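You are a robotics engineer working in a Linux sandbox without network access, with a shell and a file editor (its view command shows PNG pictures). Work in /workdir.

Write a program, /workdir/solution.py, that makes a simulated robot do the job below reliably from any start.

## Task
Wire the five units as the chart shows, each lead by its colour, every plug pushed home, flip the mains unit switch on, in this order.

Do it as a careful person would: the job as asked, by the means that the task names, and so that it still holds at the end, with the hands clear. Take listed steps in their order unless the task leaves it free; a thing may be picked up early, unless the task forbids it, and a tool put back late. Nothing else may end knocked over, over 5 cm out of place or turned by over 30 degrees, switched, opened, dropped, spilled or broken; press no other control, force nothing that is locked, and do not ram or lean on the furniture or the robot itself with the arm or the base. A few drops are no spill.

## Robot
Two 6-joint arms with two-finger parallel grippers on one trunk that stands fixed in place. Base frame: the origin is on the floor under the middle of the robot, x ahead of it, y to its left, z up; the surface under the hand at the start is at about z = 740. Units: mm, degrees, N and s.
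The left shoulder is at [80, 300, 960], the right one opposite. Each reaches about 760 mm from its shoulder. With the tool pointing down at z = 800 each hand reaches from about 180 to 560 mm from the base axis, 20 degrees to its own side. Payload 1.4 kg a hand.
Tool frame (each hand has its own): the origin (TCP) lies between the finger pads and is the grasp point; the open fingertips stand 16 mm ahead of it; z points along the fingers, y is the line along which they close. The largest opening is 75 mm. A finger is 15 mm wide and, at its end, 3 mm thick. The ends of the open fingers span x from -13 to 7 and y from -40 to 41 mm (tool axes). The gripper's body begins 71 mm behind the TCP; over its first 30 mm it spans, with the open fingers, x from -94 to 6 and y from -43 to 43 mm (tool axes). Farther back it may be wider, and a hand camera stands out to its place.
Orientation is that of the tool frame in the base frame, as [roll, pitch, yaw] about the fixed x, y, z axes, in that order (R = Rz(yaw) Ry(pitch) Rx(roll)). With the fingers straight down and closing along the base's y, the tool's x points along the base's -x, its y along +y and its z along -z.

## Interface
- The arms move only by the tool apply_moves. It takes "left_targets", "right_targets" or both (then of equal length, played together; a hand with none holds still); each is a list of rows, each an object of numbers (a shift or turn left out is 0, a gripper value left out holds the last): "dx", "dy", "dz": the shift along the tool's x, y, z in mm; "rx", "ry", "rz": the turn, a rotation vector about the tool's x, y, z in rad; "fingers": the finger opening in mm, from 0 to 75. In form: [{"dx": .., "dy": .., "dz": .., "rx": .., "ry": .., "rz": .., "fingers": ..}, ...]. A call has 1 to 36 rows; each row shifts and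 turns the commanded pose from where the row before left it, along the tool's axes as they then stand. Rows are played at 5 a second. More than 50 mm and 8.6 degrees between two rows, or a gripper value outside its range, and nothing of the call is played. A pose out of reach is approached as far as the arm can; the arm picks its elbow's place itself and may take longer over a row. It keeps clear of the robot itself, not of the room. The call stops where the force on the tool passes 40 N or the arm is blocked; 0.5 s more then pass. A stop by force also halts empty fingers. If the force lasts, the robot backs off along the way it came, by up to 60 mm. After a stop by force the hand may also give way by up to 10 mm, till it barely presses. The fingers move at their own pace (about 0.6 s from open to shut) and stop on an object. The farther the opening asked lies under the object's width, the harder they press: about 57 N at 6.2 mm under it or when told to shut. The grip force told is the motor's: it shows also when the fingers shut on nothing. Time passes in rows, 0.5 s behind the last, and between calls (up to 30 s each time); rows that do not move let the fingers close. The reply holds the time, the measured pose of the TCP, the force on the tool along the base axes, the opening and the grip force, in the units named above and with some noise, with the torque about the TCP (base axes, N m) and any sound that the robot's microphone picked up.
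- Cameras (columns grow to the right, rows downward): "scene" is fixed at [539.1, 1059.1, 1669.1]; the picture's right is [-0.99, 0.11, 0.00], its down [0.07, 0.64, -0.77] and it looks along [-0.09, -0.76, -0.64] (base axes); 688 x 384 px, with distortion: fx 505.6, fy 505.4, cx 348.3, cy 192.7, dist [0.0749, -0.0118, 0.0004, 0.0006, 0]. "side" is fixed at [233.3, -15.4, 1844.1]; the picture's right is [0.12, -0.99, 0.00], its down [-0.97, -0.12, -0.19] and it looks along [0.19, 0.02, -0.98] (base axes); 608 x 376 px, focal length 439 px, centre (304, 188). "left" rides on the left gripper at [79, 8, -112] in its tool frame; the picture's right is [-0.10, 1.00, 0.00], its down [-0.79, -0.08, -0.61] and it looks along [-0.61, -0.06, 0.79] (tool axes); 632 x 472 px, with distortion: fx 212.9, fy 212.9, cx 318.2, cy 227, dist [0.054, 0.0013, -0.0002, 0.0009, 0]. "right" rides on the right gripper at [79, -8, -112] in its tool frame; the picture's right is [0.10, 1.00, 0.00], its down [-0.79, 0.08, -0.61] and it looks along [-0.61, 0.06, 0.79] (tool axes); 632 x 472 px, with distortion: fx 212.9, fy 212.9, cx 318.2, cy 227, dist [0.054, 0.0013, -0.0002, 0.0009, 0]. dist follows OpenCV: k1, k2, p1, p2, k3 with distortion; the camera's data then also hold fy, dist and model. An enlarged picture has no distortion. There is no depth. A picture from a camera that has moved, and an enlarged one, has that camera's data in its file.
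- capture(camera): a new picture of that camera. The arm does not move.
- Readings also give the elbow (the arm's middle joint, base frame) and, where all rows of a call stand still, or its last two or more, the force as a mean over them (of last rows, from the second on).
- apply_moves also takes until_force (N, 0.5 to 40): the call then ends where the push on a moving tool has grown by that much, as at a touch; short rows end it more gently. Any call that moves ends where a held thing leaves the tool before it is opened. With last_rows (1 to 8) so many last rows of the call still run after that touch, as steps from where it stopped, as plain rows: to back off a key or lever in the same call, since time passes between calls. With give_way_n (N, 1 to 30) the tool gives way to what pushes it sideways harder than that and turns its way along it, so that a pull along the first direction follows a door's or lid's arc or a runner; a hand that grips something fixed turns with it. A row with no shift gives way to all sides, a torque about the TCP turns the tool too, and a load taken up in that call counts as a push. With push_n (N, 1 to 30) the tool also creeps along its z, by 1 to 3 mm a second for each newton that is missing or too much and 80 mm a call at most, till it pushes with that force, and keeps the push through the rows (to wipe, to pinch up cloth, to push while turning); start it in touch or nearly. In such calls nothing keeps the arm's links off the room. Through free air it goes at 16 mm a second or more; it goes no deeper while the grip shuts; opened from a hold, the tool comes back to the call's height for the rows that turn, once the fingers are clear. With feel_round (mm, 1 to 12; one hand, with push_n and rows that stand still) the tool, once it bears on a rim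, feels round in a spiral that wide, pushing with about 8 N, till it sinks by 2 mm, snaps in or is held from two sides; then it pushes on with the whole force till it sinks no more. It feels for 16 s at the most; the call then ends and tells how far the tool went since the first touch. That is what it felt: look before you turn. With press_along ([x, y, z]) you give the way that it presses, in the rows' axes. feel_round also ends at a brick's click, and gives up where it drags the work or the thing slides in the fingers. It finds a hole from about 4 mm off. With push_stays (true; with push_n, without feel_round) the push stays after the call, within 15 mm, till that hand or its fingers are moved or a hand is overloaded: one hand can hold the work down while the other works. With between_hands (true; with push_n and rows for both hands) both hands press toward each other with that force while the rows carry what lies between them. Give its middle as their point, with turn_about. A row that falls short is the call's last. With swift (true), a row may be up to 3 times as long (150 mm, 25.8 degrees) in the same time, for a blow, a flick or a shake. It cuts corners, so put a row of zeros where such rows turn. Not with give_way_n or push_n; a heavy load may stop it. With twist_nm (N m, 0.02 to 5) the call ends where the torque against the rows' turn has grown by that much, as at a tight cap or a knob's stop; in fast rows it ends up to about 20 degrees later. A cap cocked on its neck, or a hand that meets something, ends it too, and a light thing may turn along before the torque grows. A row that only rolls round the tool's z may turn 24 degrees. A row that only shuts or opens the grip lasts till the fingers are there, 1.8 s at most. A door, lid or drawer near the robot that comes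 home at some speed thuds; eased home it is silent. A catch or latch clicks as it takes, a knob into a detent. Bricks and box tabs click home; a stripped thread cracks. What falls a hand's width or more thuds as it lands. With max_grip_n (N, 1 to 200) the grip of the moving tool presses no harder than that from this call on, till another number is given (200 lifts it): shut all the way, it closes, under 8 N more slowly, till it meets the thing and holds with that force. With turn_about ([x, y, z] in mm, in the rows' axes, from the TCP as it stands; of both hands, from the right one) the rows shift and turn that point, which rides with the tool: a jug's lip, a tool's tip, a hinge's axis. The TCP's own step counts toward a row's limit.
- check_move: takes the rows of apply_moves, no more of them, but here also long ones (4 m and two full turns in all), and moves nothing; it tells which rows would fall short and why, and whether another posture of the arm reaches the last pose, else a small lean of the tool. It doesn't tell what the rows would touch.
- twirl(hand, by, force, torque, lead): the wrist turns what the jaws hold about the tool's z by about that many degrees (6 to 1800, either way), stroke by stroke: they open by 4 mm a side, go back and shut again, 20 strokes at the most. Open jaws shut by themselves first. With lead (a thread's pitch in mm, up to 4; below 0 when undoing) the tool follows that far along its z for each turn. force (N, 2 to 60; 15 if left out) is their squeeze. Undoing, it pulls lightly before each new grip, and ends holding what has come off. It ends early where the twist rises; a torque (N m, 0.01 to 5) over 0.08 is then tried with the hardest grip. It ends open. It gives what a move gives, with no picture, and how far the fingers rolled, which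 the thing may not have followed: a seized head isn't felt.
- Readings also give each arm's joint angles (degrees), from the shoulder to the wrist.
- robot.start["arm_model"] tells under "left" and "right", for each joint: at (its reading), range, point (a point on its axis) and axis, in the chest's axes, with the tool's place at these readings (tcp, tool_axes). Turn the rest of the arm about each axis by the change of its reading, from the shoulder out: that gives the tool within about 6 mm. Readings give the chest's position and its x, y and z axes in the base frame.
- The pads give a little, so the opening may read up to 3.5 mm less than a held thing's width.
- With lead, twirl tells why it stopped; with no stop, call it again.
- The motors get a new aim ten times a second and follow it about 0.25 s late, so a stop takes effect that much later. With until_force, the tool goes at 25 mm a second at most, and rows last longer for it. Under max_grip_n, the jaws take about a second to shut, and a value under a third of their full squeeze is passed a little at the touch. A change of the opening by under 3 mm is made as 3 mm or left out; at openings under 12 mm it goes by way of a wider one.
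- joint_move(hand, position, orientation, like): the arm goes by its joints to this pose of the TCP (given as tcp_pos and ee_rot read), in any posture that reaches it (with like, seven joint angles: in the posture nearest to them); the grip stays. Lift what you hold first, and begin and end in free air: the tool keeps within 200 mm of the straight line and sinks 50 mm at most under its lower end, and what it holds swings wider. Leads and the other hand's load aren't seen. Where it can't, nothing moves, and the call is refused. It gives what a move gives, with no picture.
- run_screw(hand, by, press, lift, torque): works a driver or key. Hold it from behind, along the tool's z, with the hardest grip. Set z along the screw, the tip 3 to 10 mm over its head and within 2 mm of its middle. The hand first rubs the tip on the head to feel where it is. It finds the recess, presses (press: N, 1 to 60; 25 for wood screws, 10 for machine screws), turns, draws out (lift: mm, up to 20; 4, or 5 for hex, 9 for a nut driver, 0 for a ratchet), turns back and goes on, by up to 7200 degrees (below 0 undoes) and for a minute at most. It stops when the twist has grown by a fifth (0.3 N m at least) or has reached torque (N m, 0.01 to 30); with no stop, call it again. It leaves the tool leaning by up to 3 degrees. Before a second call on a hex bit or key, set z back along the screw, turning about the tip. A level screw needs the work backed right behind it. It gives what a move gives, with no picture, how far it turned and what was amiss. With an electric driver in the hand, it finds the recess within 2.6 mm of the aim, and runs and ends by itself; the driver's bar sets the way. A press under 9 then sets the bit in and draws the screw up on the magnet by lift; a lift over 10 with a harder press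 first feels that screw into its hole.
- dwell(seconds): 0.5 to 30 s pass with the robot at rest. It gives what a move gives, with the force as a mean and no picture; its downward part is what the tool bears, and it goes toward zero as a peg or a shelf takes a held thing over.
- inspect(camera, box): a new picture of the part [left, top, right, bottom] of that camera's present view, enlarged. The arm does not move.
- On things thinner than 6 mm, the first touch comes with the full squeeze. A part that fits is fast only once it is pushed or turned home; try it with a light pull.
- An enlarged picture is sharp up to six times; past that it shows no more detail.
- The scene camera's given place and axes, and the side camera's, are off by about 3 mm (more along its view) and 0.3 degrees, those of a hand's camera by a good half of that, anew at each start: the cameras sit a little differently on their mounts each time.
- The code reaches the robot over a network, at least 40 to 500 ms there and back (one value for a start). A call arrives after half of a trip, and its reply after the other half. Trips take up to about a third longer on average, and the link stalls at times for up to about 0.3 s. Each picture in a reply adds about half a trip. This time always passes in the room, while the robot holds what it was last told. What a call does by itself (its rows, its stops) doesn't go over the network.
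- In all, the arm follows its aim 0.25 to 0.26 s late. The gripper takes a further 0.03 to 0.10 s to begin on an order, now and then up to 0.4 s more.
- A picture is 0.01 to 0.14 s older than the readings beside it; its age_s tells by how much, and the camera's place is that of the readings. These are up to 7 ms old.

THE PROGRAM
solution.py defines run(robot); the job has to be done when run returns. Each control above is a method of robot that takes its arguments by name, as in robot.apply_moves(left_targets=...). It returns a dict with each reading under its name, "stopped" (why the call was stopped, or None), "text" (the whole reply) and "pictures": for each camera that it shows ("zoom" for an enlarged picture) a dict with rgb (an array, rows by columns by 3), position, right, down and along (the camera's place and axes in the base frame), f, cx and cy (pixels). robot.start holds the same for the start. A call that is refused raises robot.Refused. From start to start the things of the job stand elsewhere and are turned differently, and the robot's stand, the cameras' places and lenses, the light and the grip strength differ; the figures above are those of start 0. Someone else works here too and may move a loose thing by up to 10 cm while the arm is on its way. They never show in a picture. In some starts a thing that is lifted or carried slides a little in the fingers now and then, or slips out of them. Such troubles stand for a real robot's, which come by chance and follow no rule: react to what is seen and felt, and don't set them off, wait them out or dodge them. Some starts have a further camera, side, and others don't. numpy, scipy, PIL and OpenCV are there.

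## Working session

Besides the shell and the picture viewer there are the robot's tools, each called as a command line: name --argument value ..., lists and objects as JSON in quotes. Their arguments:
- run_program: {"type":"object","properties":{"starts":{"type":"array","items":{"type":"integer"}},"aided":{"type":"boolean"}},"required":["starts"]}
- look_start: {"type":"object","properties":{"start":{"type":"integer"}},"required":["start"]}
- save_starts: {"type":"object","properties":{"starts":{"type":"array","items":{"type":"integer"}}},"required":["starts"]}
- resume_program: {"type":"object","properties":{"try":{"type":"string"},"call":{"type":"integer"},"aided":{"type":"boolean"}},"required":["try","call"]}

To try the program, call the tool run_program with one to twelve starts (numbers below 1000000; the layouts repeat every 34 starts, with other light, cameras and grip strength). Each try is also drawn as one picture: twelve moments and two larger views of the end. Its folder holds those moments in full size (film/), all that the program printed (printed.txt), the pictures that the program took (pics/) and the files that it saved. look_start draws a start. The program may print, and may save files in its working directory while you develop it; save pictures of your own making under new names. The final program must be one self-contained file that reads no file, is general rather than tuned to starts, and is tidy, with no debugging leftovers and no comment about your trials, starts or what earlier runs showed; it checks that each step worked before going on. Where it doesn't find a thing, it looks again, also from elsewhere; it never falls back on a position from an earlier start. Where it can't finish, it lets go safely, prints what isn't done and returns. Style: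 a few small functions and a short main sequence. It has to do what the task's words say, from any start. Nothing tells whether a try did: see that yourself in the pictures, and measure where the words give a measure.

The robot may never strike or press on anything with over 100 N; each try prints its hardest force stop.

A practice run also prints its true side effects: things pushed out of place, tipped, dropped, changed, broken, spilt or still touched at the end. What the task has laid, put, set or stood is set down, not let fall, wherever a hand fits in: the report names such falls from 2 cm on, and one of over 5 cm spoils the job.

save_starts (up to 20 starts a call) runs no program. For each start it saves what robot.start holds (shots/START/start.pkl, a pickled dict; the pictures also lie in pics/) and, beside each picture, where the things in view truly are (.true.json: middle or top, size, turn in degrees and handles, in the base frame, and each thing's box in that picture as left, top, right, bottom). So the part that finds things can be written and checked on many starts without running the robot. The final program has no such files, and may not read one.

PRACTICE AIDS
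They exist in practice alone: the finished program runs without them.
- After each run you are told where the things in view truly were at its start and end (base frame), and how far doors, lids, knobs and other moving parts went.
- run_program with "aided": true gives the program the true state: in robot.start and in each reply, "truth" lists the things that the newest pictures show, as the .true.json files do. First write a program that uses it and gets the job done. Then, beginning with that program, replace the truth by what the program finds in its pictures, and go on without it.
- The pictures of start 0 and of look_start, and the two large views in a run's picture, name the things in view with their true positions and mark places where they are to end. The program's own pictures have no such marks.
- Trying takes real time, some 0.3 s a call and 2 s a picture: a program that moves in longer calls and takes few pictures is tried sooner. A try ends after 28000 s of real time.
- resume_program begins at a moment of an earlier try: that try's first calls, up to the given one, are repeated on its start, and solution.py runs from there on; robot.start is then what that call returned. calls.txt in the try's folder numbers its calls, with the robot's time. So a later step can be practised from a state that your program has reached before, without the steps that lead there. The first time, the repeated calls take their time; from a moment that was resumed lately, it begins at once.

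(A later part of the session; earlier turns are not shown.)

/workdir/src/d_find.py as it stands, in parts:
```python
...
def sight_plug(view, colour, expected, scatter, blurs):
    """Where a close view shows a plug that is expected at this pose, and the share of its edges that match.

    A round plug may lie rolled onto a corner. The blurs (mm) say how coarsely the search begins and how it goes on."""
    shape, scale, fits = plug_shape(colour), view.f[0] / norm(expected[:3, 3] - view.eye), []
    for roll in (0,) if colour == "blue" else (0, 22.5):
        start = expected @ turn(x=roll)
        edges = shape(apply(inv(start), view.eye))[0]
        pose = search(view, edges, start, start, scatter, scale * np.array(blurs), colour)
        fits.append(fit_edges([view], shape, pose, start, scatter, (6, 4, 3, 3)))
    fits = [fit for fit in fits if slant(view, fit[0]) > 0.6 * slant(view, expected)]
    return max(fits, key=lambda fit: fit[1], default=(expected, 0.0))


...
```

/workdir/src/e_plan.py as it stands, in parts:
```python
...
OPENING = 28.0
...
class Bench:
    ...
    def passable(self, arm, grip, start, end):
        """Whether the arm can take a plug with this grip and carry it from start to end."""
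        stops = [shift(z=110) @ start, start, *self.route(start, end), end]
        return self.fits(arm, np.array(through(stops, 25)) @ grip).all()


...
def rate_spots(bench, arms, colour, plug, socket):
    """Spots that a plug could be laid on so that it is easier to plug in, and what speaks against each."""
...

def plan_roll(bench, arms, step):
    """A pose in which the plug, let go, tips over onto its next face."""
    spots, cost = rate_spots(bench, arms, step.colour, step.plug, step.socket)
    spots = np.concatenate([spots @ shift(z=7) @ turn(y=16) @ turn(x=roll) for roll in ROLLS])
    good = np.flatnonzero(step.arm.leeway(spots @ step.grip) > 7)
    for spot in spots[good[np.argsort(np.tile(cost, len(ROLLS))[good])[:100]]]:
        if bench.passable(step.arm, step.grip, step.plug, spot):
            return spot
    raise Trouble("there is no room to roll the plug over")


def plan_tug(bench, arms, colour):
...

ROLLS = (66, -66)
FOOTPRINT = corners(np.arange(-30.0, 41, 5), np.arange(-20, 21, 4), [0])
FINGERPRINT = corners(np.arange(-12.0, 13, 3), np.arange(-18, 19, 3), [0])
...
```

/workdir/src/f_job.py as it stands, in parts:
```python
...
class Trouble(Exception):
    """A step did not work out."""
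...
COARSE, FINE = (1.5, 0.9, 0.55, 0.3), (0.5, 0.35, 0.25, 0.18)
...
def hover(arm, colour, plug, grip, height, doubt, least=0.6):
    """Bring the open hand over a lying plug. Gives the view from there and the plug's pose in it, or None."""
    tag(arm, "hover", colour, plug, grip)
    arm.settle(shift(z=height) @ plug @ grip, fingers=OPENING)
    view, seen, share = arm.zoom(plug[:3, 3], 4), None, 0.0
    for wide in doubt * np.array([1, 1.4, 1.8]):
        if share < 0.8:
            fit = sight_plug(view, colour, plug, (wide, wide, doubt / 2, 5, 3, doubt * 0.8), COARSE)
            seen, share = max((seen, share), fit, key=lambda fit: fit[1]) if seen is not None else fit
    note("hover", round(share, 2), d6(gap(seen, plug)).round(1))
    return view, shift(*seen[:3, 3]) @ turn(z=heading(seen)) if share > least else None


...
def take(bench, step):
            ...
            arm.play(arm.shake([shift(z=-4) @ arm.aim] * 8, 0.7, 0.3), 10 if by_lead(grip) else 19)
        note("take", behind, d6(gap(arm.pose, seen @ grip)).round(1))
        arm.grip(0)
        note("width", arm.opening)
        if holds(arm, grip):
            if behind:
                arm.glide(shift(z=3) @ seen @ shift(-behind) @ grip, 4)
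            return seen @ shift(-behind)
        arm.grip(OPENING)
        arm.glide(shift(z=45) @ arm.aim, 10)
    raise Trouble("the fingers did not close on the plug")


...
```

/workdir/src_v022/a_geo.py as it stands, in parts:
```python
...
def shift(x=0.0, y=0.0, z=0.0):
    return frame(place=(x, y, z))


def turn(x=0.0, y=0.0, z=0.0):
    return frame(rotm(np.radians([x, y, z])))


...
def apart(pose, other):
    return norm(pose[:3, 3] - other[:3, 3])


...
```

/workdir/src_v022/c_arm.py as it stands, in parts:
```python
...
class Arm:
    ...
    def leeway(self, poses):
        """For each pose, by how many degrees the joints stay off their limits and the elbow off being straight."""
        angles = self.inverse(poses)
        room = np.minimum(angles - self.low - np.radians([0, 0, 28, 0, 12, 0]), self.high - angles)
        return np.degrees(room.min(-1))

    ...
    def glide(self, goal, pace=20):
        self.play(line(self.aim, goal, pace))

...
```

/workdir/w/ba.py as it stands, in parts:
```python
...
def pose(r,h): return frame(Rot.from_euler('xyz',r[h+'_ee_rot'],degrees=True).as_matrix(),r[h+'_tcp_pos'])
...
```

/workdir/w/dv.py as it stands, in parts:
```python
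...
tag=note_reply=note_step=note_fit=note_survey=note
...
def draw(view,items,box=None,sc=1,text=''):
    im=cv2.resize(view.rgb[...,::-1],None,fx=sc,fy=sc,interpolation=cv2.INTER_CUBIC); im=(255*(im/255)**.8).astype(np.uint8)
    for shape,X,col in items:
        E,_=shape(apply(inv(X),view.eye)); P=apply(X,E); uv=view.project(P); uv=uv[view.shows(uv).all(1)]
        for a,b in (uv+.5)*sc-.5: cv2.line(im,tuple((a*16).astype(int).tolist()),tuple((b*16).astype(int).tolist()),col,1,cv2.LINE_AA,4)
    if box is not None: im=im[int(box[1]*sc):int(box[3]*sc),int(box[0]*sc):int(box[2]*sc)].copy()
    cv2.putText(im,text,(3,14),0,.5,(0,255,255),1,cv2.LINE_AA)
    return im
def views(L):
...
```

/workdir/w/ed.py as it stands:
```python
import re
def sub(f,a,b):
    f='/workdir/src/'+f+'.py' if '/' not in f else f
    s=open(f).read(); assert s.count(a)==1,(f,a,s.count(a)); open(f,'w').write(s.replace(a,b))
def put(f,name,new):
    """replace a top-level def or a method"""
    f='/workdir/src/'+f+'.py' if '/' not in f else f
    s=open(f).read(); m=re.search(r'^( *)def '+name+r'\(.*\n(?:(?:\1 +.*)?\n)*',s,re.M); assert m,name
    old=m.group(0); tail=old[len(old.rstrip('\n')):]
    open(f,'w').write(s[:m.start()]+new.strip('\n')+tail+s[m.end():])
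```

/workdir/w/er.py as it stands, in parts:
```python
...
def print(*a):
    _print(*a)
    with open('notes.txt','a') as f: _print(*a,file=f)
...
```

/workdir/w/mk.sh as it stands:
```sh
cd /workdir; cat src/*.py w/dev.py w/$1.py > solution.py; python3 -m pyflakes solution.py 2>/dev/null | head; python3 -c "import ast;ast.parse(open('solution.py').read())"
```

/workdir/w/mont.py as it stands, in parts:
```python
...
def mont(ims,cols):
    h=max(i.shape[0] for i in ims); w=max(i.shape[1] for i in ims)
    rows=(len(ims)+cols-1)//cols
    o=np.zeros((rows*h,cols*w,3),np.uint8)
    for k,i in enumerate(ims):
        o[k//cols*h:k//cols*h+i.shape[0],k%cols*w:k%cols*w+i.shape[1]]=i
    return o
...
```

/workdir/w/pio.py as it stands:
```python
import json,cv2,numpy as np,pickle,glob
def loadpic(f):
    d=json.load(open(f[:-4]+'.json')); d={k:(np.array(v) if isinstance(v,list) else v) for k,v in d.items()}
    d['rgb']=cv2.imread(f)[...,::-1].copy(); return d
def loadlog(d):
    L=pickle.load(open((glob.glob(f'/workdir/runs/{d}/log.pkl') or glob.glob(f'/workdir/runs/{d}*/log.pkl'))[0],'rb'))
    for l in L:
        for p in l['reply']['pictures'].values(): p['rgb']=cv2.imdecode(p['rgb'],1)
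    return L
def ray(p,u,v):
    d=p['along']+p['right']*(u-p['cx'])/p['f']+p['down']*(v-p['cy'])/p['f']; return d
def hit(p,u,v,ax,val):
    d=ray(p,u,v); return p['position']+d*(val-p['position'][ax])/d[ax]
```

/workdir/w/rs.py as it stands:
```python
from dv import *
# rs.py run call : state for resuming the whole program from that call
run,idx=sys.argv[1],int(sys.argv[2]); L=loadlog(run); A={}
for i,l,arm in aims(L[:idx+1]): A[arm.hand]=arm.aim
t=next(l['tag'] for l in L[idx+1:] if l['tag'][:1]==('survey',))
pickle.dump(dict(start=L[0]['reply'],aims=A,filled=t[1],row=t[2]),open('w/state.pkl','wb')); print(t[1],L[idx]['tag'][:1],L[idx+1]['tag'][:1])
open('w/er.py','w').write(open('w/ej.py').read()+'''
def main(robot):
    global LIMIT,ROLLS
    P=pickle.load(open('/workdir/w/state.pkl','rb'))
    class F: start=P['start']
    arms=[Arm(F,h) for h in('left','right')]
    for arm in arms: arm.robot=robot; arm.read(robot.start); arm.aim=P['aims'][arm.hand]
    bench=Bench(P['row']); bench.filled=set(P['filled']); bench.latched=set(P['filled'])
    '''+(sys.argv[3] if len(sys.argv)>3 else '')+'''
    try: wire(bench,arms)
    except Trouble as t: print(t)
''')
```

resume_program --try "022_start11" --call 464 --aided true

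```text
start 11: the program ran to its end; ended at 941 s after 112 calls; force stops 0; side effects: none; picture: runs/023_start11/film.png
truly, at the start (base frame, mm): yellow lead middle [389.0, 161.0, 749.0]; yellow plug middle [338.0, 264.0, 747.0], turned -153.0 degrees; yellow plug middle [430.0, 55.0, 747.0], turned 21.0 degrees; green lead middle [467.0, -180.0, 744.0]; green plug middle [484.0, -51.0, 747.0], turned -8.0 degrees; green plug middle [450.0, -310.0, 747.0], turned 172.0 degrees; white lead middle [407.0, 232.0, 743.0]; white plug middle [440.0, 362.0, 747.0], turned -13.0 degrees; white plug middle [378.0, 101.0, 747.0], turned 171.0 degrees; red lead middle [278.0, -67.0, 743.0]; red plug middle [298.0, 66.0, 747.0], turned -9.0 degrees; red plug middle [258.0, -200.0, 747.0], turned 171.0 degrees; blue lead middle [322.0, 3.0, 743.0]; blue plug middle [312.0, 181.0, 747.0], turned 3.0 degrees; blue plug middle [332.0, -175.0, 747.0], turned -177.0 degrees; mains unit switch middle [573.0, 49.0, 828.0], slid to 0.0 (shut 0.0, open 18.0)
truly, at the end (base frame, mm): yellow lead middle [453.0, 280.0, 781.0]; yellow plug middle [516.0, 320.0, 780.0], turned 90.0 degrees; yellow plug middle [517.0, 234.0, 780.0], turned 90.0 degrees; green lead middle [453.0, -193.0, 773.0]; green plug middle [525.0, -154.0, 780.0], turned -90.0 degrees; green plug middle [525.0, -255.0, 780.0], turned -90.0 degrees; white lead middle [446.0, 132.0, 770.0]; white plug middle [514.0, 190.0, 781.0], turned -90.0 degrees; white plug middle [514.0, 65.0, 780.0], turned -92.0 degrees; red lead middle [449.0, -33.0, 768.0]; red plug middle [510.0, 15.0, 780.0], turned -88.0 degrees; red plug middle [514.0, -109.0, 780.0], turned -92.0 degrees; blue lead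 middle [384.0, -10.0, 759.0]; blue plug middle [301.0, 107.0, 747.0], turned -8.0 degrees; blue plug middle [516.0, -66.0, 780.0], turned -90.0 degrees; mains unit switch middle [573.0, 49.0, 828.0], slid to 0.0 (shut 0.0, open 18.0)
truly, parts that move: mains unit switch slides from 0 (shut) to 18 (open) mm: 0 at the start, 0 to 0 on the way, 0 at the end
blue lead: no plug where one was seen
blue lead: no plug where one was seen
no plug is home in STEP, and the switch is left off
real 172
```

```bash
cd /workdir && cut -c1-230 runs/023_start11/notes.txt; python3 - <<'E'
import sys; sys.path.insert(0,'w')
from dv import *
L=loadlog('023_start11')
ims=[]
for v in views(L):
    if v.call=='inspect' and v.tag[:2] in(('hover','blue'),('held','blue')) and v.i<600:
        ims.append(draw(v,[],text='%d %s'%(v.i,v.tag[0])))
print(len(ims))
ims=[cv2.resize(i,(420,314)) for i in ims[:12]]
cv2.imwrite('w/m.png',mont(ims,4))
E
```

```text
7 t817 survey  ~y(450,276|-110 1.08) ~w(226,124|-100 1.18) ~r(490,28|10 0.50) b(464,120|30 1.40 !-2,-3,0|-25) ~b(382,-18|140 0.89)
7 t817 costs [('b', 'STEP', -234)]
7 t817 == blue [464. 120.] 30 STEP left [  0. -40.   0.] 
11 t825 hover 0.95 [11.1  8.5 -1.1  2.3 -2.7 -0.8]
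11 t825   lead 0.17 0.67
13 t829 hover 0.81 [ 1.   0.5  2.  -0.7  3.  -0.3]
14 t833 take 0 [ 0.5 -3.6  2.1 -0.3 -0.1 -0. ]
15 t834 width 12.9
15 t834 ROLL [438.7 181.3 754. ] [65.56 14.19 -9.21]
32 t853 survey  ~y(448,274|-110 1.08) ~w(228,120|-90 1.19) ~r(436,-34|-50 0.84) b(418,170|50 1.25) ~b(408,86|-80 0.90)
32 t853 costs [('b', 'STEP', -158)]
32 t853 == blue [418. 170.] 50 STEP left [  0. -40.   0.] 
35 t859 hover 0.51 [-3.   1.8  7.2  7.7  7.1  0.4]
blue lead: no plug where one was seen
65 t884 survey  ~y(454,266|-130 1.18) ~w(232,210|80 1.19) ~r(492,-76|-40 1.07) b(420,174|50 1.17) ~b(404,72|40 0.91)
65 t884 costs [('b', 'STEP', -48)]
65 t884 == blue [420. 174.] 50 STEP left [  0. -40.   0.] 
68 t890 hover 0.45 [ 4.5  7.9  3.2  4.8  9.3 -2. ]
blue lead: no plug where one was seen
98 t915 survey  ~y(454,266|-130 1.16) ~w(330,254|80 1.18) ~r(492,-76|-40 1.06) b(420,174|50 0.91) ~b(404,90|-80 0.91)
98 t915 costs []
98 t915 == blue [419.29  30.64] -80 STEP left [  0. -20.   0.] (array([438.7 ,  30.64]), 0, 'LEAD TUG')
102 t923 hover 0.52 [-22.8  25.5  -9.6  -1.2   3.7   0.7]
102 t923   aside -12.3
103 t928 take 0 [ 3.5  1.6  5.2 -0.5 -0.4 -0.2]
104 t929 width 2.6
no plug is home in STEP, and the switch is left off
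real 172
5
```

View /workdir/w/m.png

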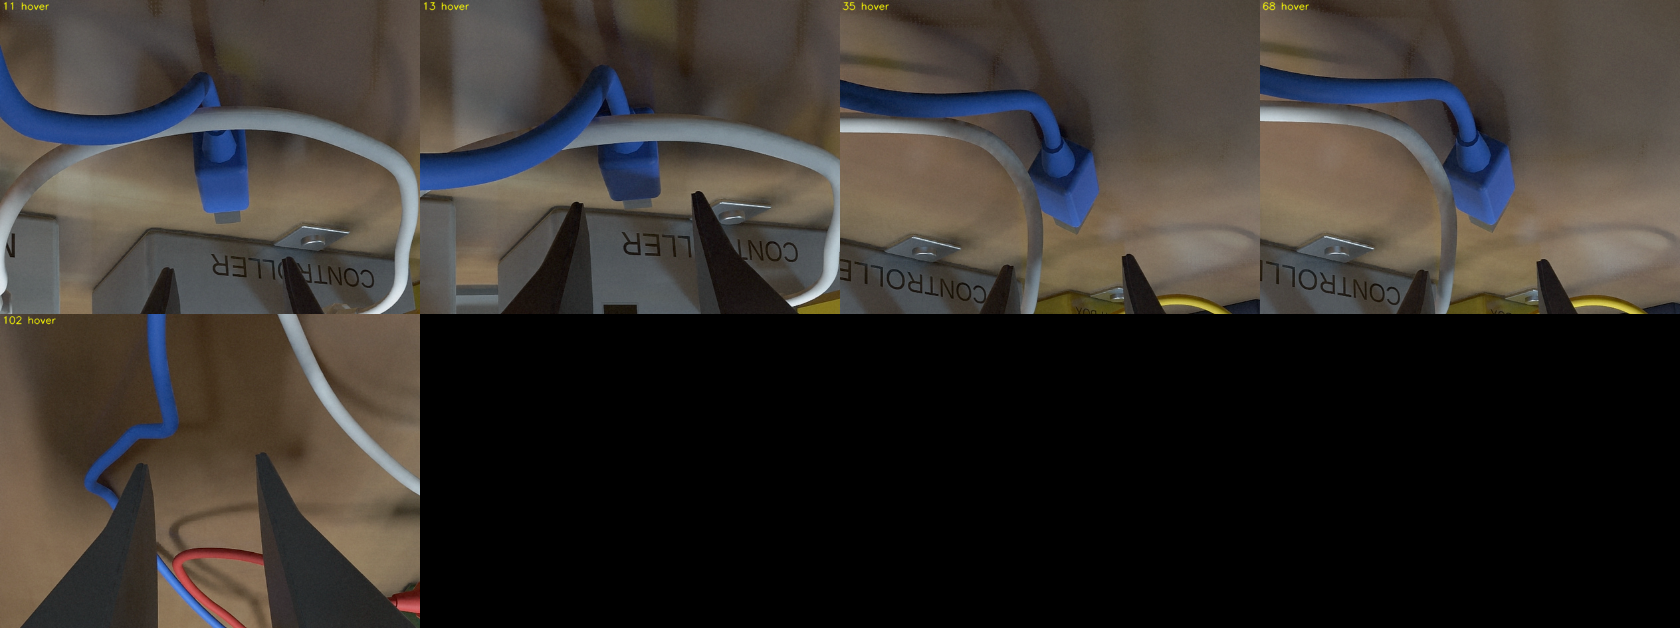

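```bash
cd /workdir && python3 - <<'E'
import sys; sys.path.insert(0,'w')
from ed import *
sub('d_find','for roll in (0,) if colour == "blue" else (0, 22.5):','for roll in (0, 45 if colour == "blue" else 22.5):')
sub('d_find','A round plug may lie rolled onto a corner.','It may lie rolled onto a corner.')
E
python3 w/rs.py 022_start11 464 "ROLLS=(-66,); LIMIT=4" && sh w/mk.sh er
```

```text
{'COIL', 'SUPPLY', 'PULSE', 'POWER', 'MOTOR', 'LOGIC', 'START', 'LOAD', 'KEY'} ('push',) ('survey',)
```

resume_program --try "022_start11" --call 464 --aided true

```text
start 11: the program ran to its end; ended at 971 s after 98 calls; force stops 0; side effects: none; picture: runs/024_start11/film.png
truly, at the start (base frame, mm): yellow lead middle [389.0, 161.0, 749.0]; yellow plug middle [338.0, 264.0, 747.0], turned -153.0 degrees; yellow plug middle [430.0, 55.0, 747.0], turned 21.0 degrees; green lead middle [467.0, -180.0, 744.0]; green plug middle [484.0, -51.0, 747.0], turned -8.0 degrees; green plug middle [450.0, -310.0, 747.0], turned 172.0 degrees; white lead middle [407.0, 232.0, 743.0]; white plug middle [440.0, 362.0, 747.0], turned -13.0 degrees; white plug middle [378.0, 101.0, 747.0], turned 171.0 degrees; red lead middle [278.0, -67.0, 743.0]; red plug middle [298.0, 66.0, 747.0], turned -9.0 degrees; red plug middle [258.0, -200.0, 747.0], turned 171.0 degrees; blue lead middle [322.0, 3.0, 743.0]; blue plug middle [312.0, 181.0, 747.0], turned 3.0 degrees; blue plug middle [332.0, -175.0, 747.0], turned -177.0 degrees; mains unit switch middle [573.0, 49.0, 828.0], slid to 0.0 (shut 0.0, open 18.0)
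truly, at the end (base frame, mm): yellow lead middle [454.0, 280.0, 775.0]; yellow plug middle [516.0, 320.0, 780.0], turned 89.0 degrees; yellow plug middle [517.0, 234.0, 780.0], turned 90.0 degrees; green lead middle [453.0, -193.0, 773.0]; green plug middle [525.0, -154.0, 780.0], turned -90.0 degrees; green plug middle [525.0, -255.0, 780.0], turned -90.0 degrees; white lead middle [449.0, 139.0, 771.0]; white plug middle [514.0, 190.0, 779.0], turned -90.0 degrees; white plug middle [514.0, 65.0, 780.0], turned -93.0 degrees; red lead middle [449.0, -34.0, 767.0]; red plug middle [510.0, 15.0, 780.0], turned -88.0 degrees; red plug middle [514.0, -109.0, 780.0], turned -92.0 degrees; blue lead middle [399.0, 21.0, 760.0]; blue plug middle [428.0, 129.0, 750.0], turned 105.0 degrees; blue plug middle [516.0, -66.0, 780.0], turned -91.0 degrees; mains unit switch middle [573.0, 49.0, 828.0], slid to 0.0 (shut 0.0, open 18.0)
truly, parts that move: mains unit switch slides from 0 (shut) to 18 (open) mm: 0 at the start, 0 to 0 on the way, 0 at the end
no plug is home in STEP, and the switch is left off
real 272
```

```bash
cd /workdir && cut -c1-230 runs/024_start11/notes.txt; cat > w/hv.py <<'E'
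from dv import *
# hv.py run [first last] [tags] : close views
L=loadlog(sys.argv[1]); a,b=(int(x) for x in sys.argv[2:4]) if len(sys.argv)>3 else (0,1e9)
tags=sys.argv[4:] or ('hover','held')
ims=[cv2.resize(draw(v,[],text='%d %s'%(v.i,' '.join(map(str,v.tag[:2]))[:14])),(420,314)) for v in views(L) if v.call=='inspect' and v.tag and v.tag[0] in tags and a<=v.i<=b]
print(len(ims)); cv2.imwrite('w/m.png',mont(ims[:12],4))
E
python3 w/hv.py 024_start11
```

```text
7 t817 survey  ~y(450,282|-120 1.07) ~w(226,124|-100 1.19) ~r(490,28|10 0.49) b(464,120|30 1.38 !-2,-3,0|-25) ~b(382,-18|140 0.90)
7 t817 costs [('b', 'STEP', -237)]
7 t817 == blue [464. 120.] 30 STEP left [  0. -40.   0.] 
11 t826 hover 0.91 [10.1  7.5 -1.1  2.3 -2.9 -0.9]
11 t826   lead 0.18 0.63
13 t831 hover 0.84 [ 1.9  0.7  2.  -1.4  3.  -0.6]
14 t835 take 0 [ 1.6 -2.9  2.3 -0.5 -0.6  0.7]
15 t836 width 13.1
15 t836 ROLL [438.7 120.  754. ] [-65.56  14.19   9.21]
31 t854 survey  ~y(466,314|60 1.07) ~w(224,126|-100 1.17) ~r(490,28|10 0.48) b(436,102|20 1.36 !-6,-4,-1|-179) ~b(388,68|90 0.86)
31 t854 costs [('b', 'STEP', -101)]
31 t854 == blue [436. 102.] 20 STEP left [  0. -40.   0.] 
35 t862 hover 0.82 [11.2  5.9 -1.7 -1.  -0.  -1.8]
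35 t862   lead 0.28 0.75
37 t867 hover 0.82 [-0.1 -0.6  2.1 -1.1 -0.1 -1. ]
39 t874 take 24 [-1.  -0.7  2.6 -0.1  0.2 -1.3]
40 t875 width 13.3
41 t878 ROLL [438.7 102.  754. ] [-65.56  14.19   9.21]
56 t895 survey  ~y(454,254|150 1.09) ~w(226,126|-90 1.19) ~r(490,28|10 0.50) b(442,86|10 1.44 !-6,-4,-2|178) ~b(388,36|-100 0.87)
56 t895 costs [('b', 'STEP', -60)]
56 t895 == blue [442.  86.] 10 STEP left [  0. -40.   0.] 
60 t902 hover 0.91 [13.5  4.9 -0.2 -8.8 -4.9  1.6]
60 t902   lead 0.28 0.76
62 t907 hover 0.87 [ 0.6  3.2  2.1  2.1 -6.5  0.3]
64 t915 take 24 [-12.6  -6.6   1.9   0.3   4.1  -4.1]
65 t916 width 13.1
66 t919 ROLL [438.7 181.3 754. ] [-65.56  14.19   9.21]
81 t936 survey  ~y(450,256|150 1.06) ~w(224,126|-100 1.19) ~r(416,-18|140 1.03) b(456,154|20 1.49 !-5,-6,-2|175) ~b(420,-34|140 0.92)
81 t936 costs [('b', 'STEP', 138)]
81 t936 == blue [456. 154.] 20 STEP left [  0. -40.   0.] 
84 t942 hover 0.81 [ 9.3  6.5  1.7 -4.6 -9.4  6.2]
84 t942   lead 0.36 1.0
86 t947 hover 0.77 [ 2.   2.5 -0.4 -4.7 -9.3 -0.8]
88 t956 take 24 [ 1.4 -4.8  3.9 -0.5 -0.6 -1.2]
89 t957 width 13.1
90 t960 ROLL [438.7 194.  754. ] [-67.66   2.61  26.85]
no plug is home in STEP, and the switch is left off
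real 272
8
```

View /workdir/w/m.png

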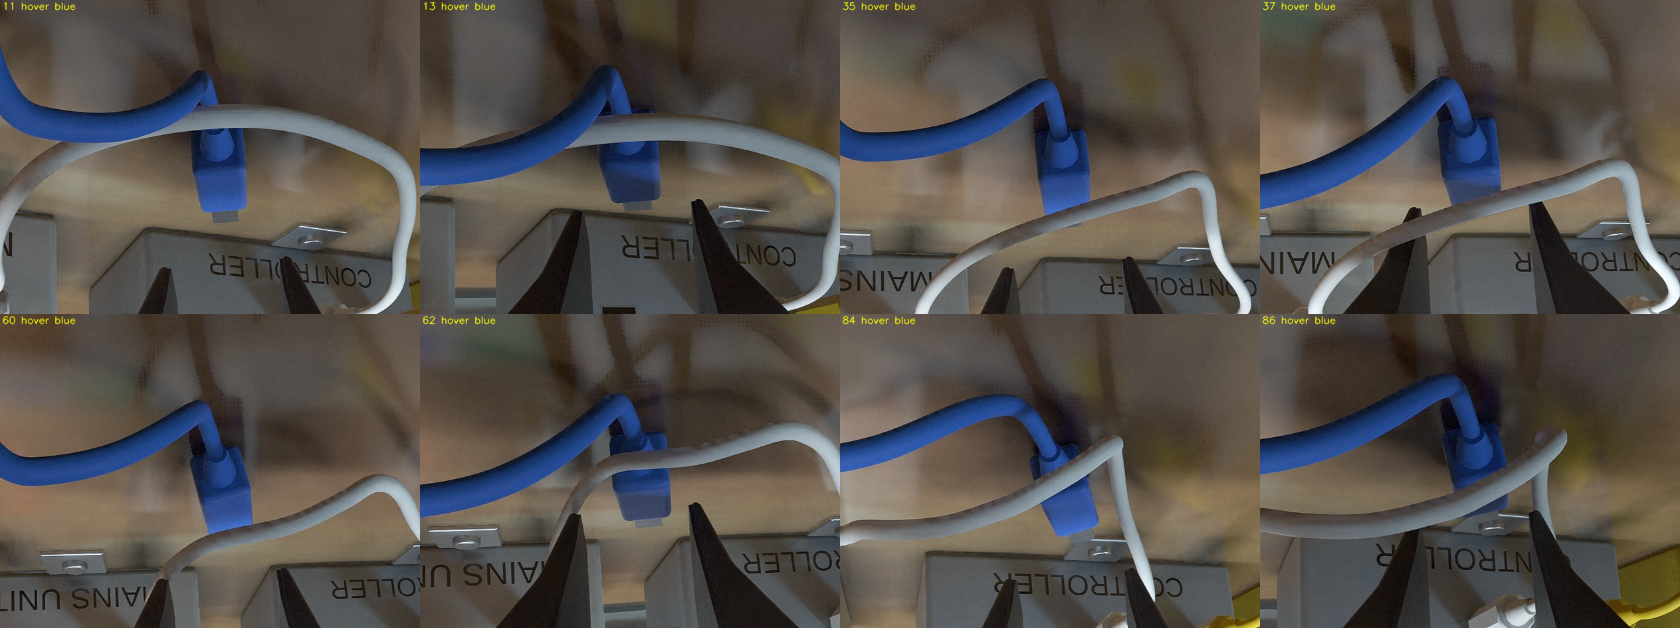

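```bash
cd /workdir && python3 - <<'E'
import sys; sys.path.insert(0,'w')
from ed import *
put('e_plan','plan_roll','''
def plan_roll(bench, arms, step):
    """A pose, out on the open table, in which the plug tips over onto its next face when it is let go."""
    spots, cost = rate_spots(bench, arms, step.colour, step.plug, step.socket)
    spots = spots @ shift(z=7) @ turn(y=16) @ turn(x=66 if bench.moves[step.colour] % 2 else -66)
    good = np.flatnonzero(step.arm.leeway(spots @ step.grip) > 7)
    for spot in spots[good[np.argsort((cost + 0.5 * spots[:, 0, 3])[good])[:100]]]:
        if bench.passable(step.arm, step.grip, step.plug, spot):
            return spot
    raise Trouble("there is no room to roll the plug over")
''')
sub('e_plan','ROLLS = (66, -66)\n','')
E
sed -i 's/global LIMIT,ROLLS/global LIMIT/' w/rs.py
python3 w/rs.py 022_start11 464 "LIMIT=5" && sh w/mk.sh er
```

```text
{'LOAD', 'MOTOR', 'SUPPLY', 'KEY', 'LOGIC', 'START', 'PULSE', 'COIL', 'POWER'} ('push',) ('survey',)
```

resume_program --try "022_start11" --call 464 --aided true

```text
start 11: the program ran to its end; ended at 1004 s after 123 calls; force stops 0; side effects: none; picture: runs/025_start11/film.png
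truly, at the start (base frame, mm): yellow lead middle [389.0, 161.0, 749.0]; yellow plug middle [338.0, 264.0, 747.0], turned -153.0 degrees; yellow plug middle [430.0, 55.0, 747.0], turned 21.0 degrees; green lead middle [467.0, -180.0, 744.0]; green plug middle [484.0, -51.0, 747.0], turned -8.0 degrees; green plug middle [450.0, -310.0, 747.0], turned 172.0 degrees; white lead middle [407.0, 232.0, 743.0]; white plug middle [440.0, 362.0, 747.0], turned -13.0 degrees; white plug middle [378.0, 101.0, 747.0], turned 171.0 degrees; red lead middle [278.0, -67.0, 743.0]; red plug middle [298.0, 66.0, 747.0], turned -9.0 degrees; red plug middle [258.0, -200.0, 747.0], turned 171.0 degrees; blue lead middle [322.0, 3.0, 743.0]; blue plug middle [312.0, 181.0, 747.0], turned 3.0 degrees; blue plug middle [332.0, -175.0, 747.0], turned -177.0 degrees; mains unit switch middle [573.0, 49.0, 828.0], slid to 0.0 (shut 0.0, open 18.0)
truly, at the end (base frame, mm): yellow lead middle [453.0, 280.0, 781.0]; yellow plug middle [516.0, 320.0, 780.0], turned 90.0 degrees; yellow plug middle [517.0, 234.0, 780.0], turned 90.0 degrees; green lead middle [453.0, -193.0, 773.0]; green plug middle [525.0, -154.0, 780.0], turned -90.0 degrees; green plug middle [525.0, -255.0, 780.0], turned -90.0 degrees; white lead middle [448.0, 126.0, 778.0]; white plug middle [514.0, 190.0, 780.0], turned -91.0 degrees; white plug middle [514.0, 64.0, 780.0], turned -91.0 degrees; red lead middle [449.0, -33.0, 768.0]; red plug middle [510.0, 15.0, 781.0], turned -88.0 degrees; red plug middle [514.0, -109.0, 780.0], turned -93.0 degrees; blue lead middle [379.0, -6.0, 756.0]; blue plug middle [378.0, 117.0, 750.0], turned -64.0 degrees; blue plug middle [516.0, -65.0, 780.0], turned -92.0 degrees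; mains unit switch middle [573.0, 49.0, 828.0], slid to 0.0 (shut 0.0, open 18.0)
truly, parts that move: mains unit switch slides from 0 (shut) to 18 (open) mm: 0 at the start, 0 to 0 on the way, 0 at the end
blue lead: the plug was held back on its way
blue lead: no plug where one was seen
no plug is home in STEP, and the switch is left off
real 260
```

```bash
cd /workdir && cut -c1-230 runs/025_start11/notes.txt; python3 w/hv.py 025_start11
```

```text
7 t817 survey  ~y(450,278|-110 1.08) ~w(232,210|90 1.20) ~r(490,28|10 0.48) b(464,120|30 1.39 !-2,-3,0|-25) ~b(382,-18|140 0.89)
7 t817 costs [('b', 'STEP', -236)]
7 t817 == blue [464. 120.] 30 STEP left [  0. -40.   0.] 
11 t826 hover 0.92 [10.   8.1 -0.9  2.5 -3.2 -0.9]
11 t826   lead 0.17 0.62
13 t831 hover 0.74 [ 5.7  0.9  0.5 -0.7  2.1  0.9]
14 t837 take 0 [-1.6 -2.6  3.   0.   0.1 -0.4]
15 t838 width 13.3
15 t838 ROLL [288.7  61.3 754. ] [-57.25  36.07 -26.1 ]
19 t844 SNAG [-64. -17. -18.]
22 t847 SNAG [-26.  -6.   3.]
blue lead: the plug was held back on its way
38 t865 survey  ~y(448,274|-110 1.11) ~w(224,126|-100 1.17) ~r(490,28|10 0.48) b(392,122|40 1.38 !-5,-3,0|-153) ~b(364,26|40 0.85)
38 t865 costs [('b', 'STEP', -166)]
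38 t865 == blue [392. 122.] 40 STEP left [  0. -40.   0.] 
42 t873 hover 0.92 [ 4.3  5.4  0.6  2.7 -3.6  1.7]
42 t873   lead 0.19 0.78
44 t878 hover 0.91 [ 1.2  0.9  0.7  3.4 -3.9 -0.3]
46 t886 take 24 [-13.4 -13.1   2.   -1.9   5.6  -4.9]
47 t887 width 12.9
48 t890 ROLL [288.7  61.3 754. ] [-57.25  36.07 -26.1 ]
64 t908 survey  ~y(456,254|150 1.07) ~w(224,126|-100 1.17) ~r(418,-16|140 1.02) b(288,68|-140 1.38 !-6,-3,-3|88) ~b(386,-20|-90 0.88)
64 t908 costs [('b', 'STEP', -45)]
64 t908 == blue [288.  68.] -140 STEP left [  0. -34.   0.] 
68 t916 hover 0.97 [-2.  -4.9  7.8 -0.3 -0.2  1.5]
68 t916   lead 0.01 1.0
70 t921 hover 0.93 [ 0.4  0.2  0.  -0.1 -0.6  0. ]
71 t925 take 0 [ 3.7 -0.5 -0.5 -0.3 -0.1  0.2]
72 t926 width 13.1
72 t926 ROLL [348.7 108.  754. ] [65.56 14.19 -9.21]
89 t946 survey  ~y(450,276|-110 1.06) ~w(230,124|-90 1.22) ~r(490,28|10 0.49) b(430,162|-180 1.54 !3,-4,-6|80) ~b(478,58|-90 1.12)
89 t946 costs [('b', 'STEP', -106)]
89 t946 == blue [430. 162.] -180 STEP left [ -30.61   21.32 -173.63] (array([378.7, 101.3]), 40, '')
93 t954 hover 0.66 [ 2.3  4.3 10.8 -1.7 -5.1  1.1]
93 t954   lead 0.0 1.0
95 t960 hover 0.71 [-2.8  0.2  2.  -4.  -6.2 -0. ]
97 t968 take 0 [ 3.8  0.3 -8.1 -0.1 -0.1  0. ]
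98 t969 width 13.3
114 t988 survey  ~y(448,276|-110 1.11) ~w(224,124|-100 1.15) ~r(490,28|10 0.49) b(372,112|20 1.52) ~b(332,82|90 0.84)
114 t988 costs [('b', 'STEP', -88)]
114 t988 == blue [372. 112.] 20 STEP left [  0. -40.   0.] 
118 t996 hover 0.6 [ 9.4  5.8  1.7 -5.  -1.2  9.1]
blue lead: no plug where one was seen
no plug is home in STEP, and the switch is left off
real 260
9
```

View /workdir/w/m.png

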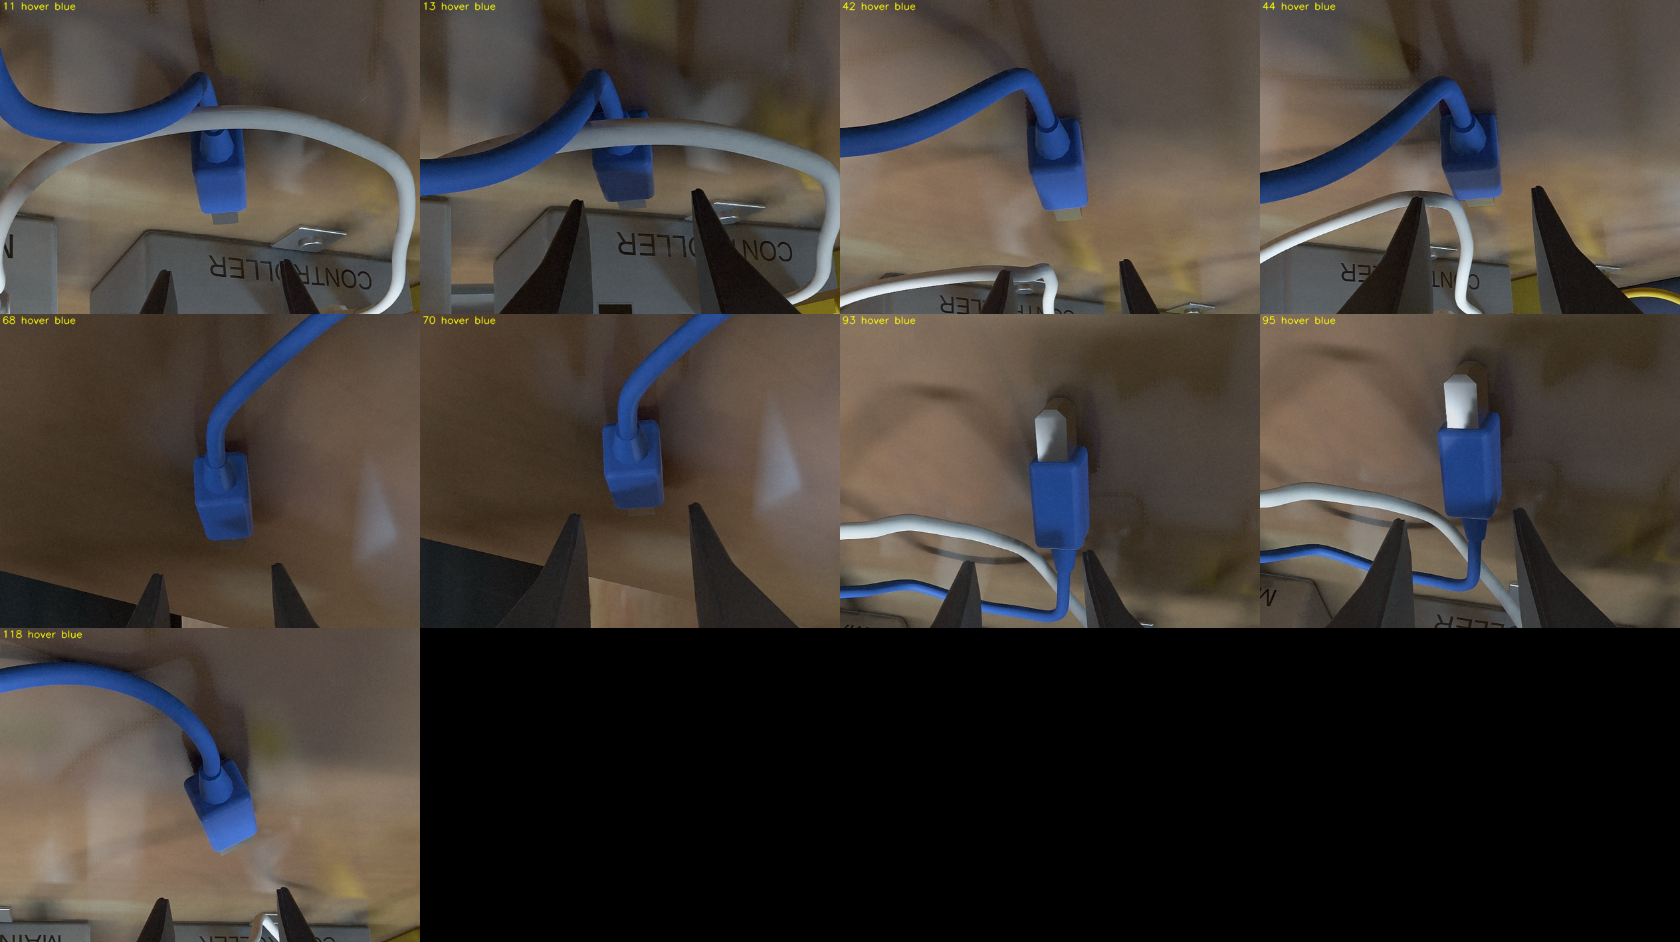

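```bash
cd /workdir && python3 - <<'E'
import sys; sys.path.insert(0,'w')
from dv import *
L=loadlog('025_start11')
V=[v for v in views(L) if v.call=='inspect' and v.tag[:1]==('survey',) and v.hand=='left']
ims=[draw(v,[],text='%d'%v.i) for v in V if v.i in (4,61,86,111)]
print([v.i for v in V]); cv2.imwrite('w/m.png',mont(ims,2))
for l in L:
    for t in l['reply'].get('truth') or []:
        if t['name']=='blue plug' and t['centre'][1]>0 and l['tag'][:1]==('hover',): print(t); 
E
```

```text
[4, 35, 61, 86, 111]
{'name': 'blue plug', 'centre': [467.0, 124.0, 747.0], 'size': [15.0, 14.0, 49.0], 'yaw': -35.0, 'tilt': 90, 'foot_top_z': [740.0, 755.0]}
{'name': 'blue plug', 'centre': [467.0, 124.0, 747.0], 'size': [15.0, 14.0, 49.0], 'yaw': -35.0, 'tilt': 90, 'foot_top_z': [740.0, 755.0]}
{'name': 'blue plug', 'centre': [467.0, 124.0, 747.0], 'size': [15.0, 14.0, 49.0], 'yaw': -35.0, 'tilt': 90, 'foot_top_z': [740.0, 755.0]}
{'name': 'blue plug', 'centre': [467.0, 124.0, 747.0], 'size': [15.0, 14.0, 49.0], 'yaw': -35.0, 'tilt': 90, 'foot_top_z': [740.0, 755.0]}
{'name': 'blue plug', 'centre': [396.0, 125.0, 747.0], 'size': [15.0, 14.0, 49.0], 'yaw': 103.0, 'tilt': 90, 'foot_top_z': [740.0, 755.0]}
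{'name': 'blue plug', 'centre': [396.0, 125.0, 747.0], 'size': [15.0, 14.0, 49.0], 'yaw': 103.0, 'tilt': 90, 'foot_top_z': [740.0, 755.0]}
{'name': 'blue plug', 'centre': [396.0, 125.0, 747.0], 'size': [15.0, 14.0, 49.0], 'yaw': 11.0, 'tilt': 90, 'foot_top_z': [740.0, 755.0]}
{'name': 'blue plug', 'centre': [396.0, 125.0, 747.0], 'size': [15.0, 14.0, 49.0], 'yaw': 14.0, 'tilt': 90, 'foot_top_z': [740.0, 755.0]}
{'name': 'blue plug', 'centre': [293.0, 72.0, 750.0], 'size': [15.0, 14.0, 49.0], 'yaw': 42.0, 'tilt': 80, 'foot_top_z': [738.0, 762.0]}
{'name': 'blue plug', 'centre': [293.0, 72.0, 750.0], 'size': [15.0, 14.0, 49.0], 'yaw': 42.0, 'tilt': 80, 'foot_top_z': [738.0, 762.0]}
{'name': 'blue plug', 'centre': [293.0, 72.0, 750.0], 'size': [15.0, 14.0, 49.0], 'yaw': 42.0, 'tilt': 80, 'foot_top_z': [738.0, 762.0]}
{'name': 'blue plug', 'centre': [293.0, 72.0, 750.0], 'size': [15.0, 14.0, 49.0], 'yaw': 42.0, 'tilt': 80, 'foot_top_z': [738.0, 762.0]}
{'name': 'blue plug', 'centre': [427.0, 167.0, 753.0], 'size': [15.0, 14.0, 49.0], 'yaw': 10.0, 'tilt': 70, 'foot_top_z': [738.0, 769.0]}
{'name': 'blue plug', 'centre': [427.0, 167.0, 753.0], 'size': [15.0, 14.0, 49.0], 'yaw': 10.0, 'tilt': 70, 'foot_top_z': [738.0, 769.0]}
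{'name': 'blue plug', 'centre': [427.0, 167.0, 753.0], 'size': [15.0, 14.0, 49.0], 'yaw': 10.0, 'tilt': 70, 'foot_top_z': [738.0, 769.0]}
{'name': 'blue plug', 'centre': [427.0, 167.0, 753.0], 'size': [15.0, 14.0, 49.0], 'yaw': 10.0, 'tilt': 70, 'foot_top_z': [738.0, 769.0]}
{'name': 'blue plug', 'centre': [378.0, 117.0, 750.0], 'size': [15.0, 14.0, 49.0], 'yaw': -64.0, 'tilt': 87, 'foot_top_z': [739.0, 760.0]}
{'name': 'blue plug', 'centre': [378.0, 117.0, 750.0], 'size': [15.0, 14.0, 49.0], 'yaw': -64.0, 'tilt': 87, 'foot_top_z': [739.0, 760.0]}
```

View /workdir/w/m.png

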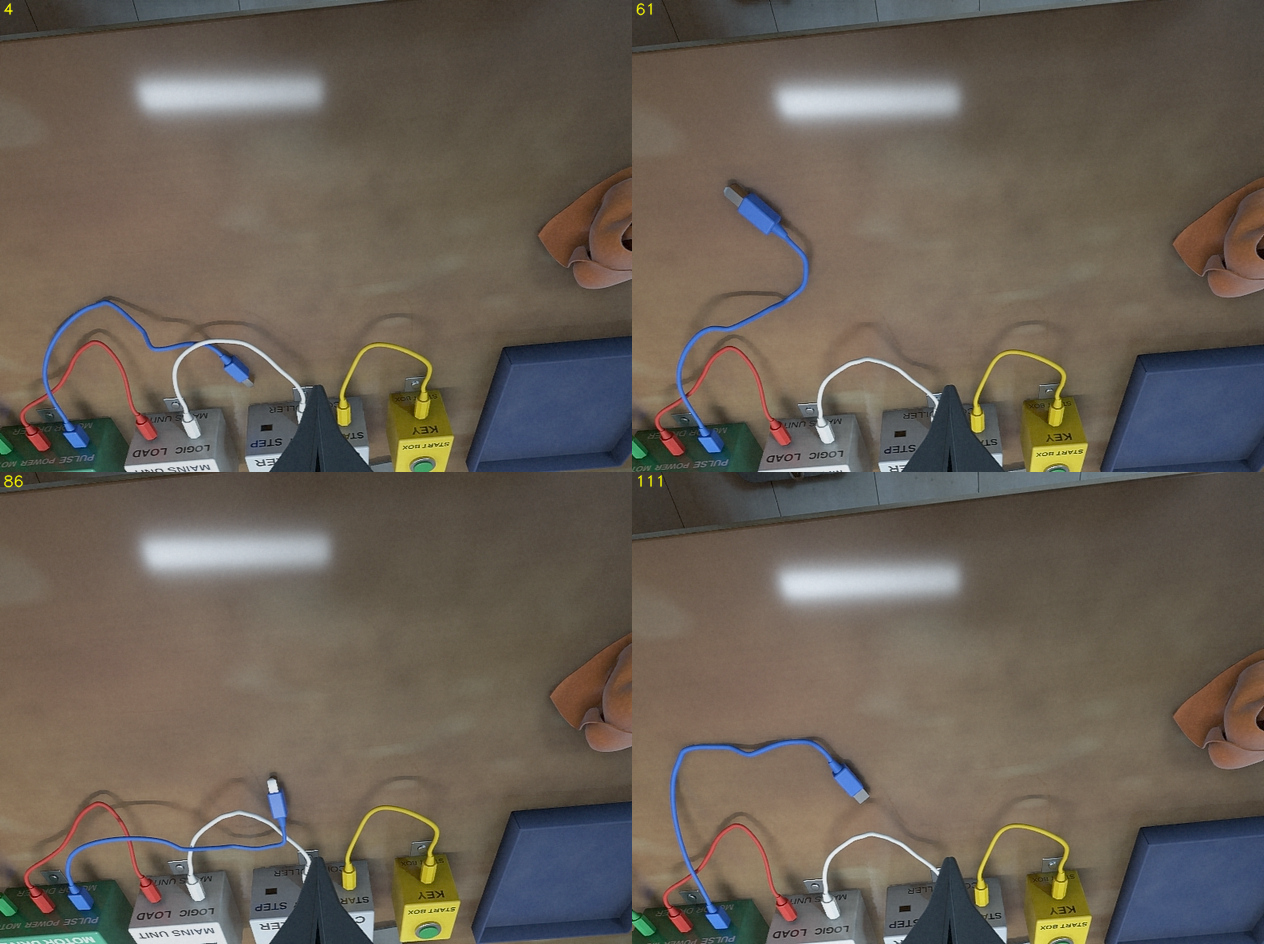

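```bash
cd /workdir && ls runs | grep -E "^0(1[6-9]|2[0-2])" | tr '\n' ' '; nproc; python3 - <<'E'
import sys; sys.path.insert(0,'w')
from ed import *
sub('f_job','''    arm.grip(OPENING)
    arm.glide(shift(-back, 0, 50) @ arm.aim, 12)''','''    arm.grip(OPENING)
    if abs(arm.pose[2, 1]) > 0.7:  # one finger lies under what it held
        arm.glide(arm.aim @ shift(z=-35), 10)
    arm.glide(shift(-back, 0, 50) @ arm.aim, 12)''')
E
cat > w/rg.py <<'E'
from dv import *
from multiprocessing import Pool
cv2.setNumThreads(1)
def f(run):
    L=loadlog(run); out=[]; prev=None
    for v in views(L):
        if v.call=='inspect' and v.tag[:1]==('hover',):
            _,c,plug,grip=v.tag; doubt=4 if prev is not None and v.i-prev<=2 else 10; prev=v.i
            if doubt==4: continue
            r=[sight_plug(v,c,plug,(doubt,doubt,doubt/2,roll,3,doubt*.8),COARSE) for roll in(5,9)]
            out.append((c=='blue',r[0][1],r[1][1],apart(r[0][0],r[1][0])))
    return out
with Pool(4) as p: R=np.array(sum(p.map(f,['022_start%d'%k for k in(0,1,17,21,27,28)]),[]))
for b in(0,1):
    r=R[R[:,0]==b]; print(len(r),r[:,1:].mean(0),(r[:,1:3]<.8).sum(0),(r[:,1:3]<.6).sum(0),(r[:,3]>3).sum())
E
OMP_NUM_THREADS=1 python3 w/rg.py
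```

```text
016_start0 016_start1 016_start2 016_start3 017_start3 018_start10 018_start14 018_start18 018_start2 018_start3 018_start5 018_start6 018_start7 019_start12 019_start13 019_start15 019_start16 019_start17 019_start4 019_start8 019_start9 020_start17 020_start19 020_start20 020_start22 020_start23 020_start24 020_start25 020_start26 021_start26 022_start0 022_start1 022_start11 022_start17 022_start21 022_start26 022_start27 022_start28 2
61 [0.94 0.94 0.35] [1 1] [1 1] 2
20 [0.93 0.95 0.65] [1 0] [1 0] 2
```

```bash
cd /workdir && python3 - <<'E'
import sys; sys.path.insert(0,'w')
from ed import *
sub('f_job','(wide, wide, doubt / 2, 5, 3, doubt * 0.8)','(wide, wide, doubt / 2, 9, 3, doubt * 0.8)')
E
sh w/mk.sh ej; cp -r src src_v026
```

```text
(no output)
```

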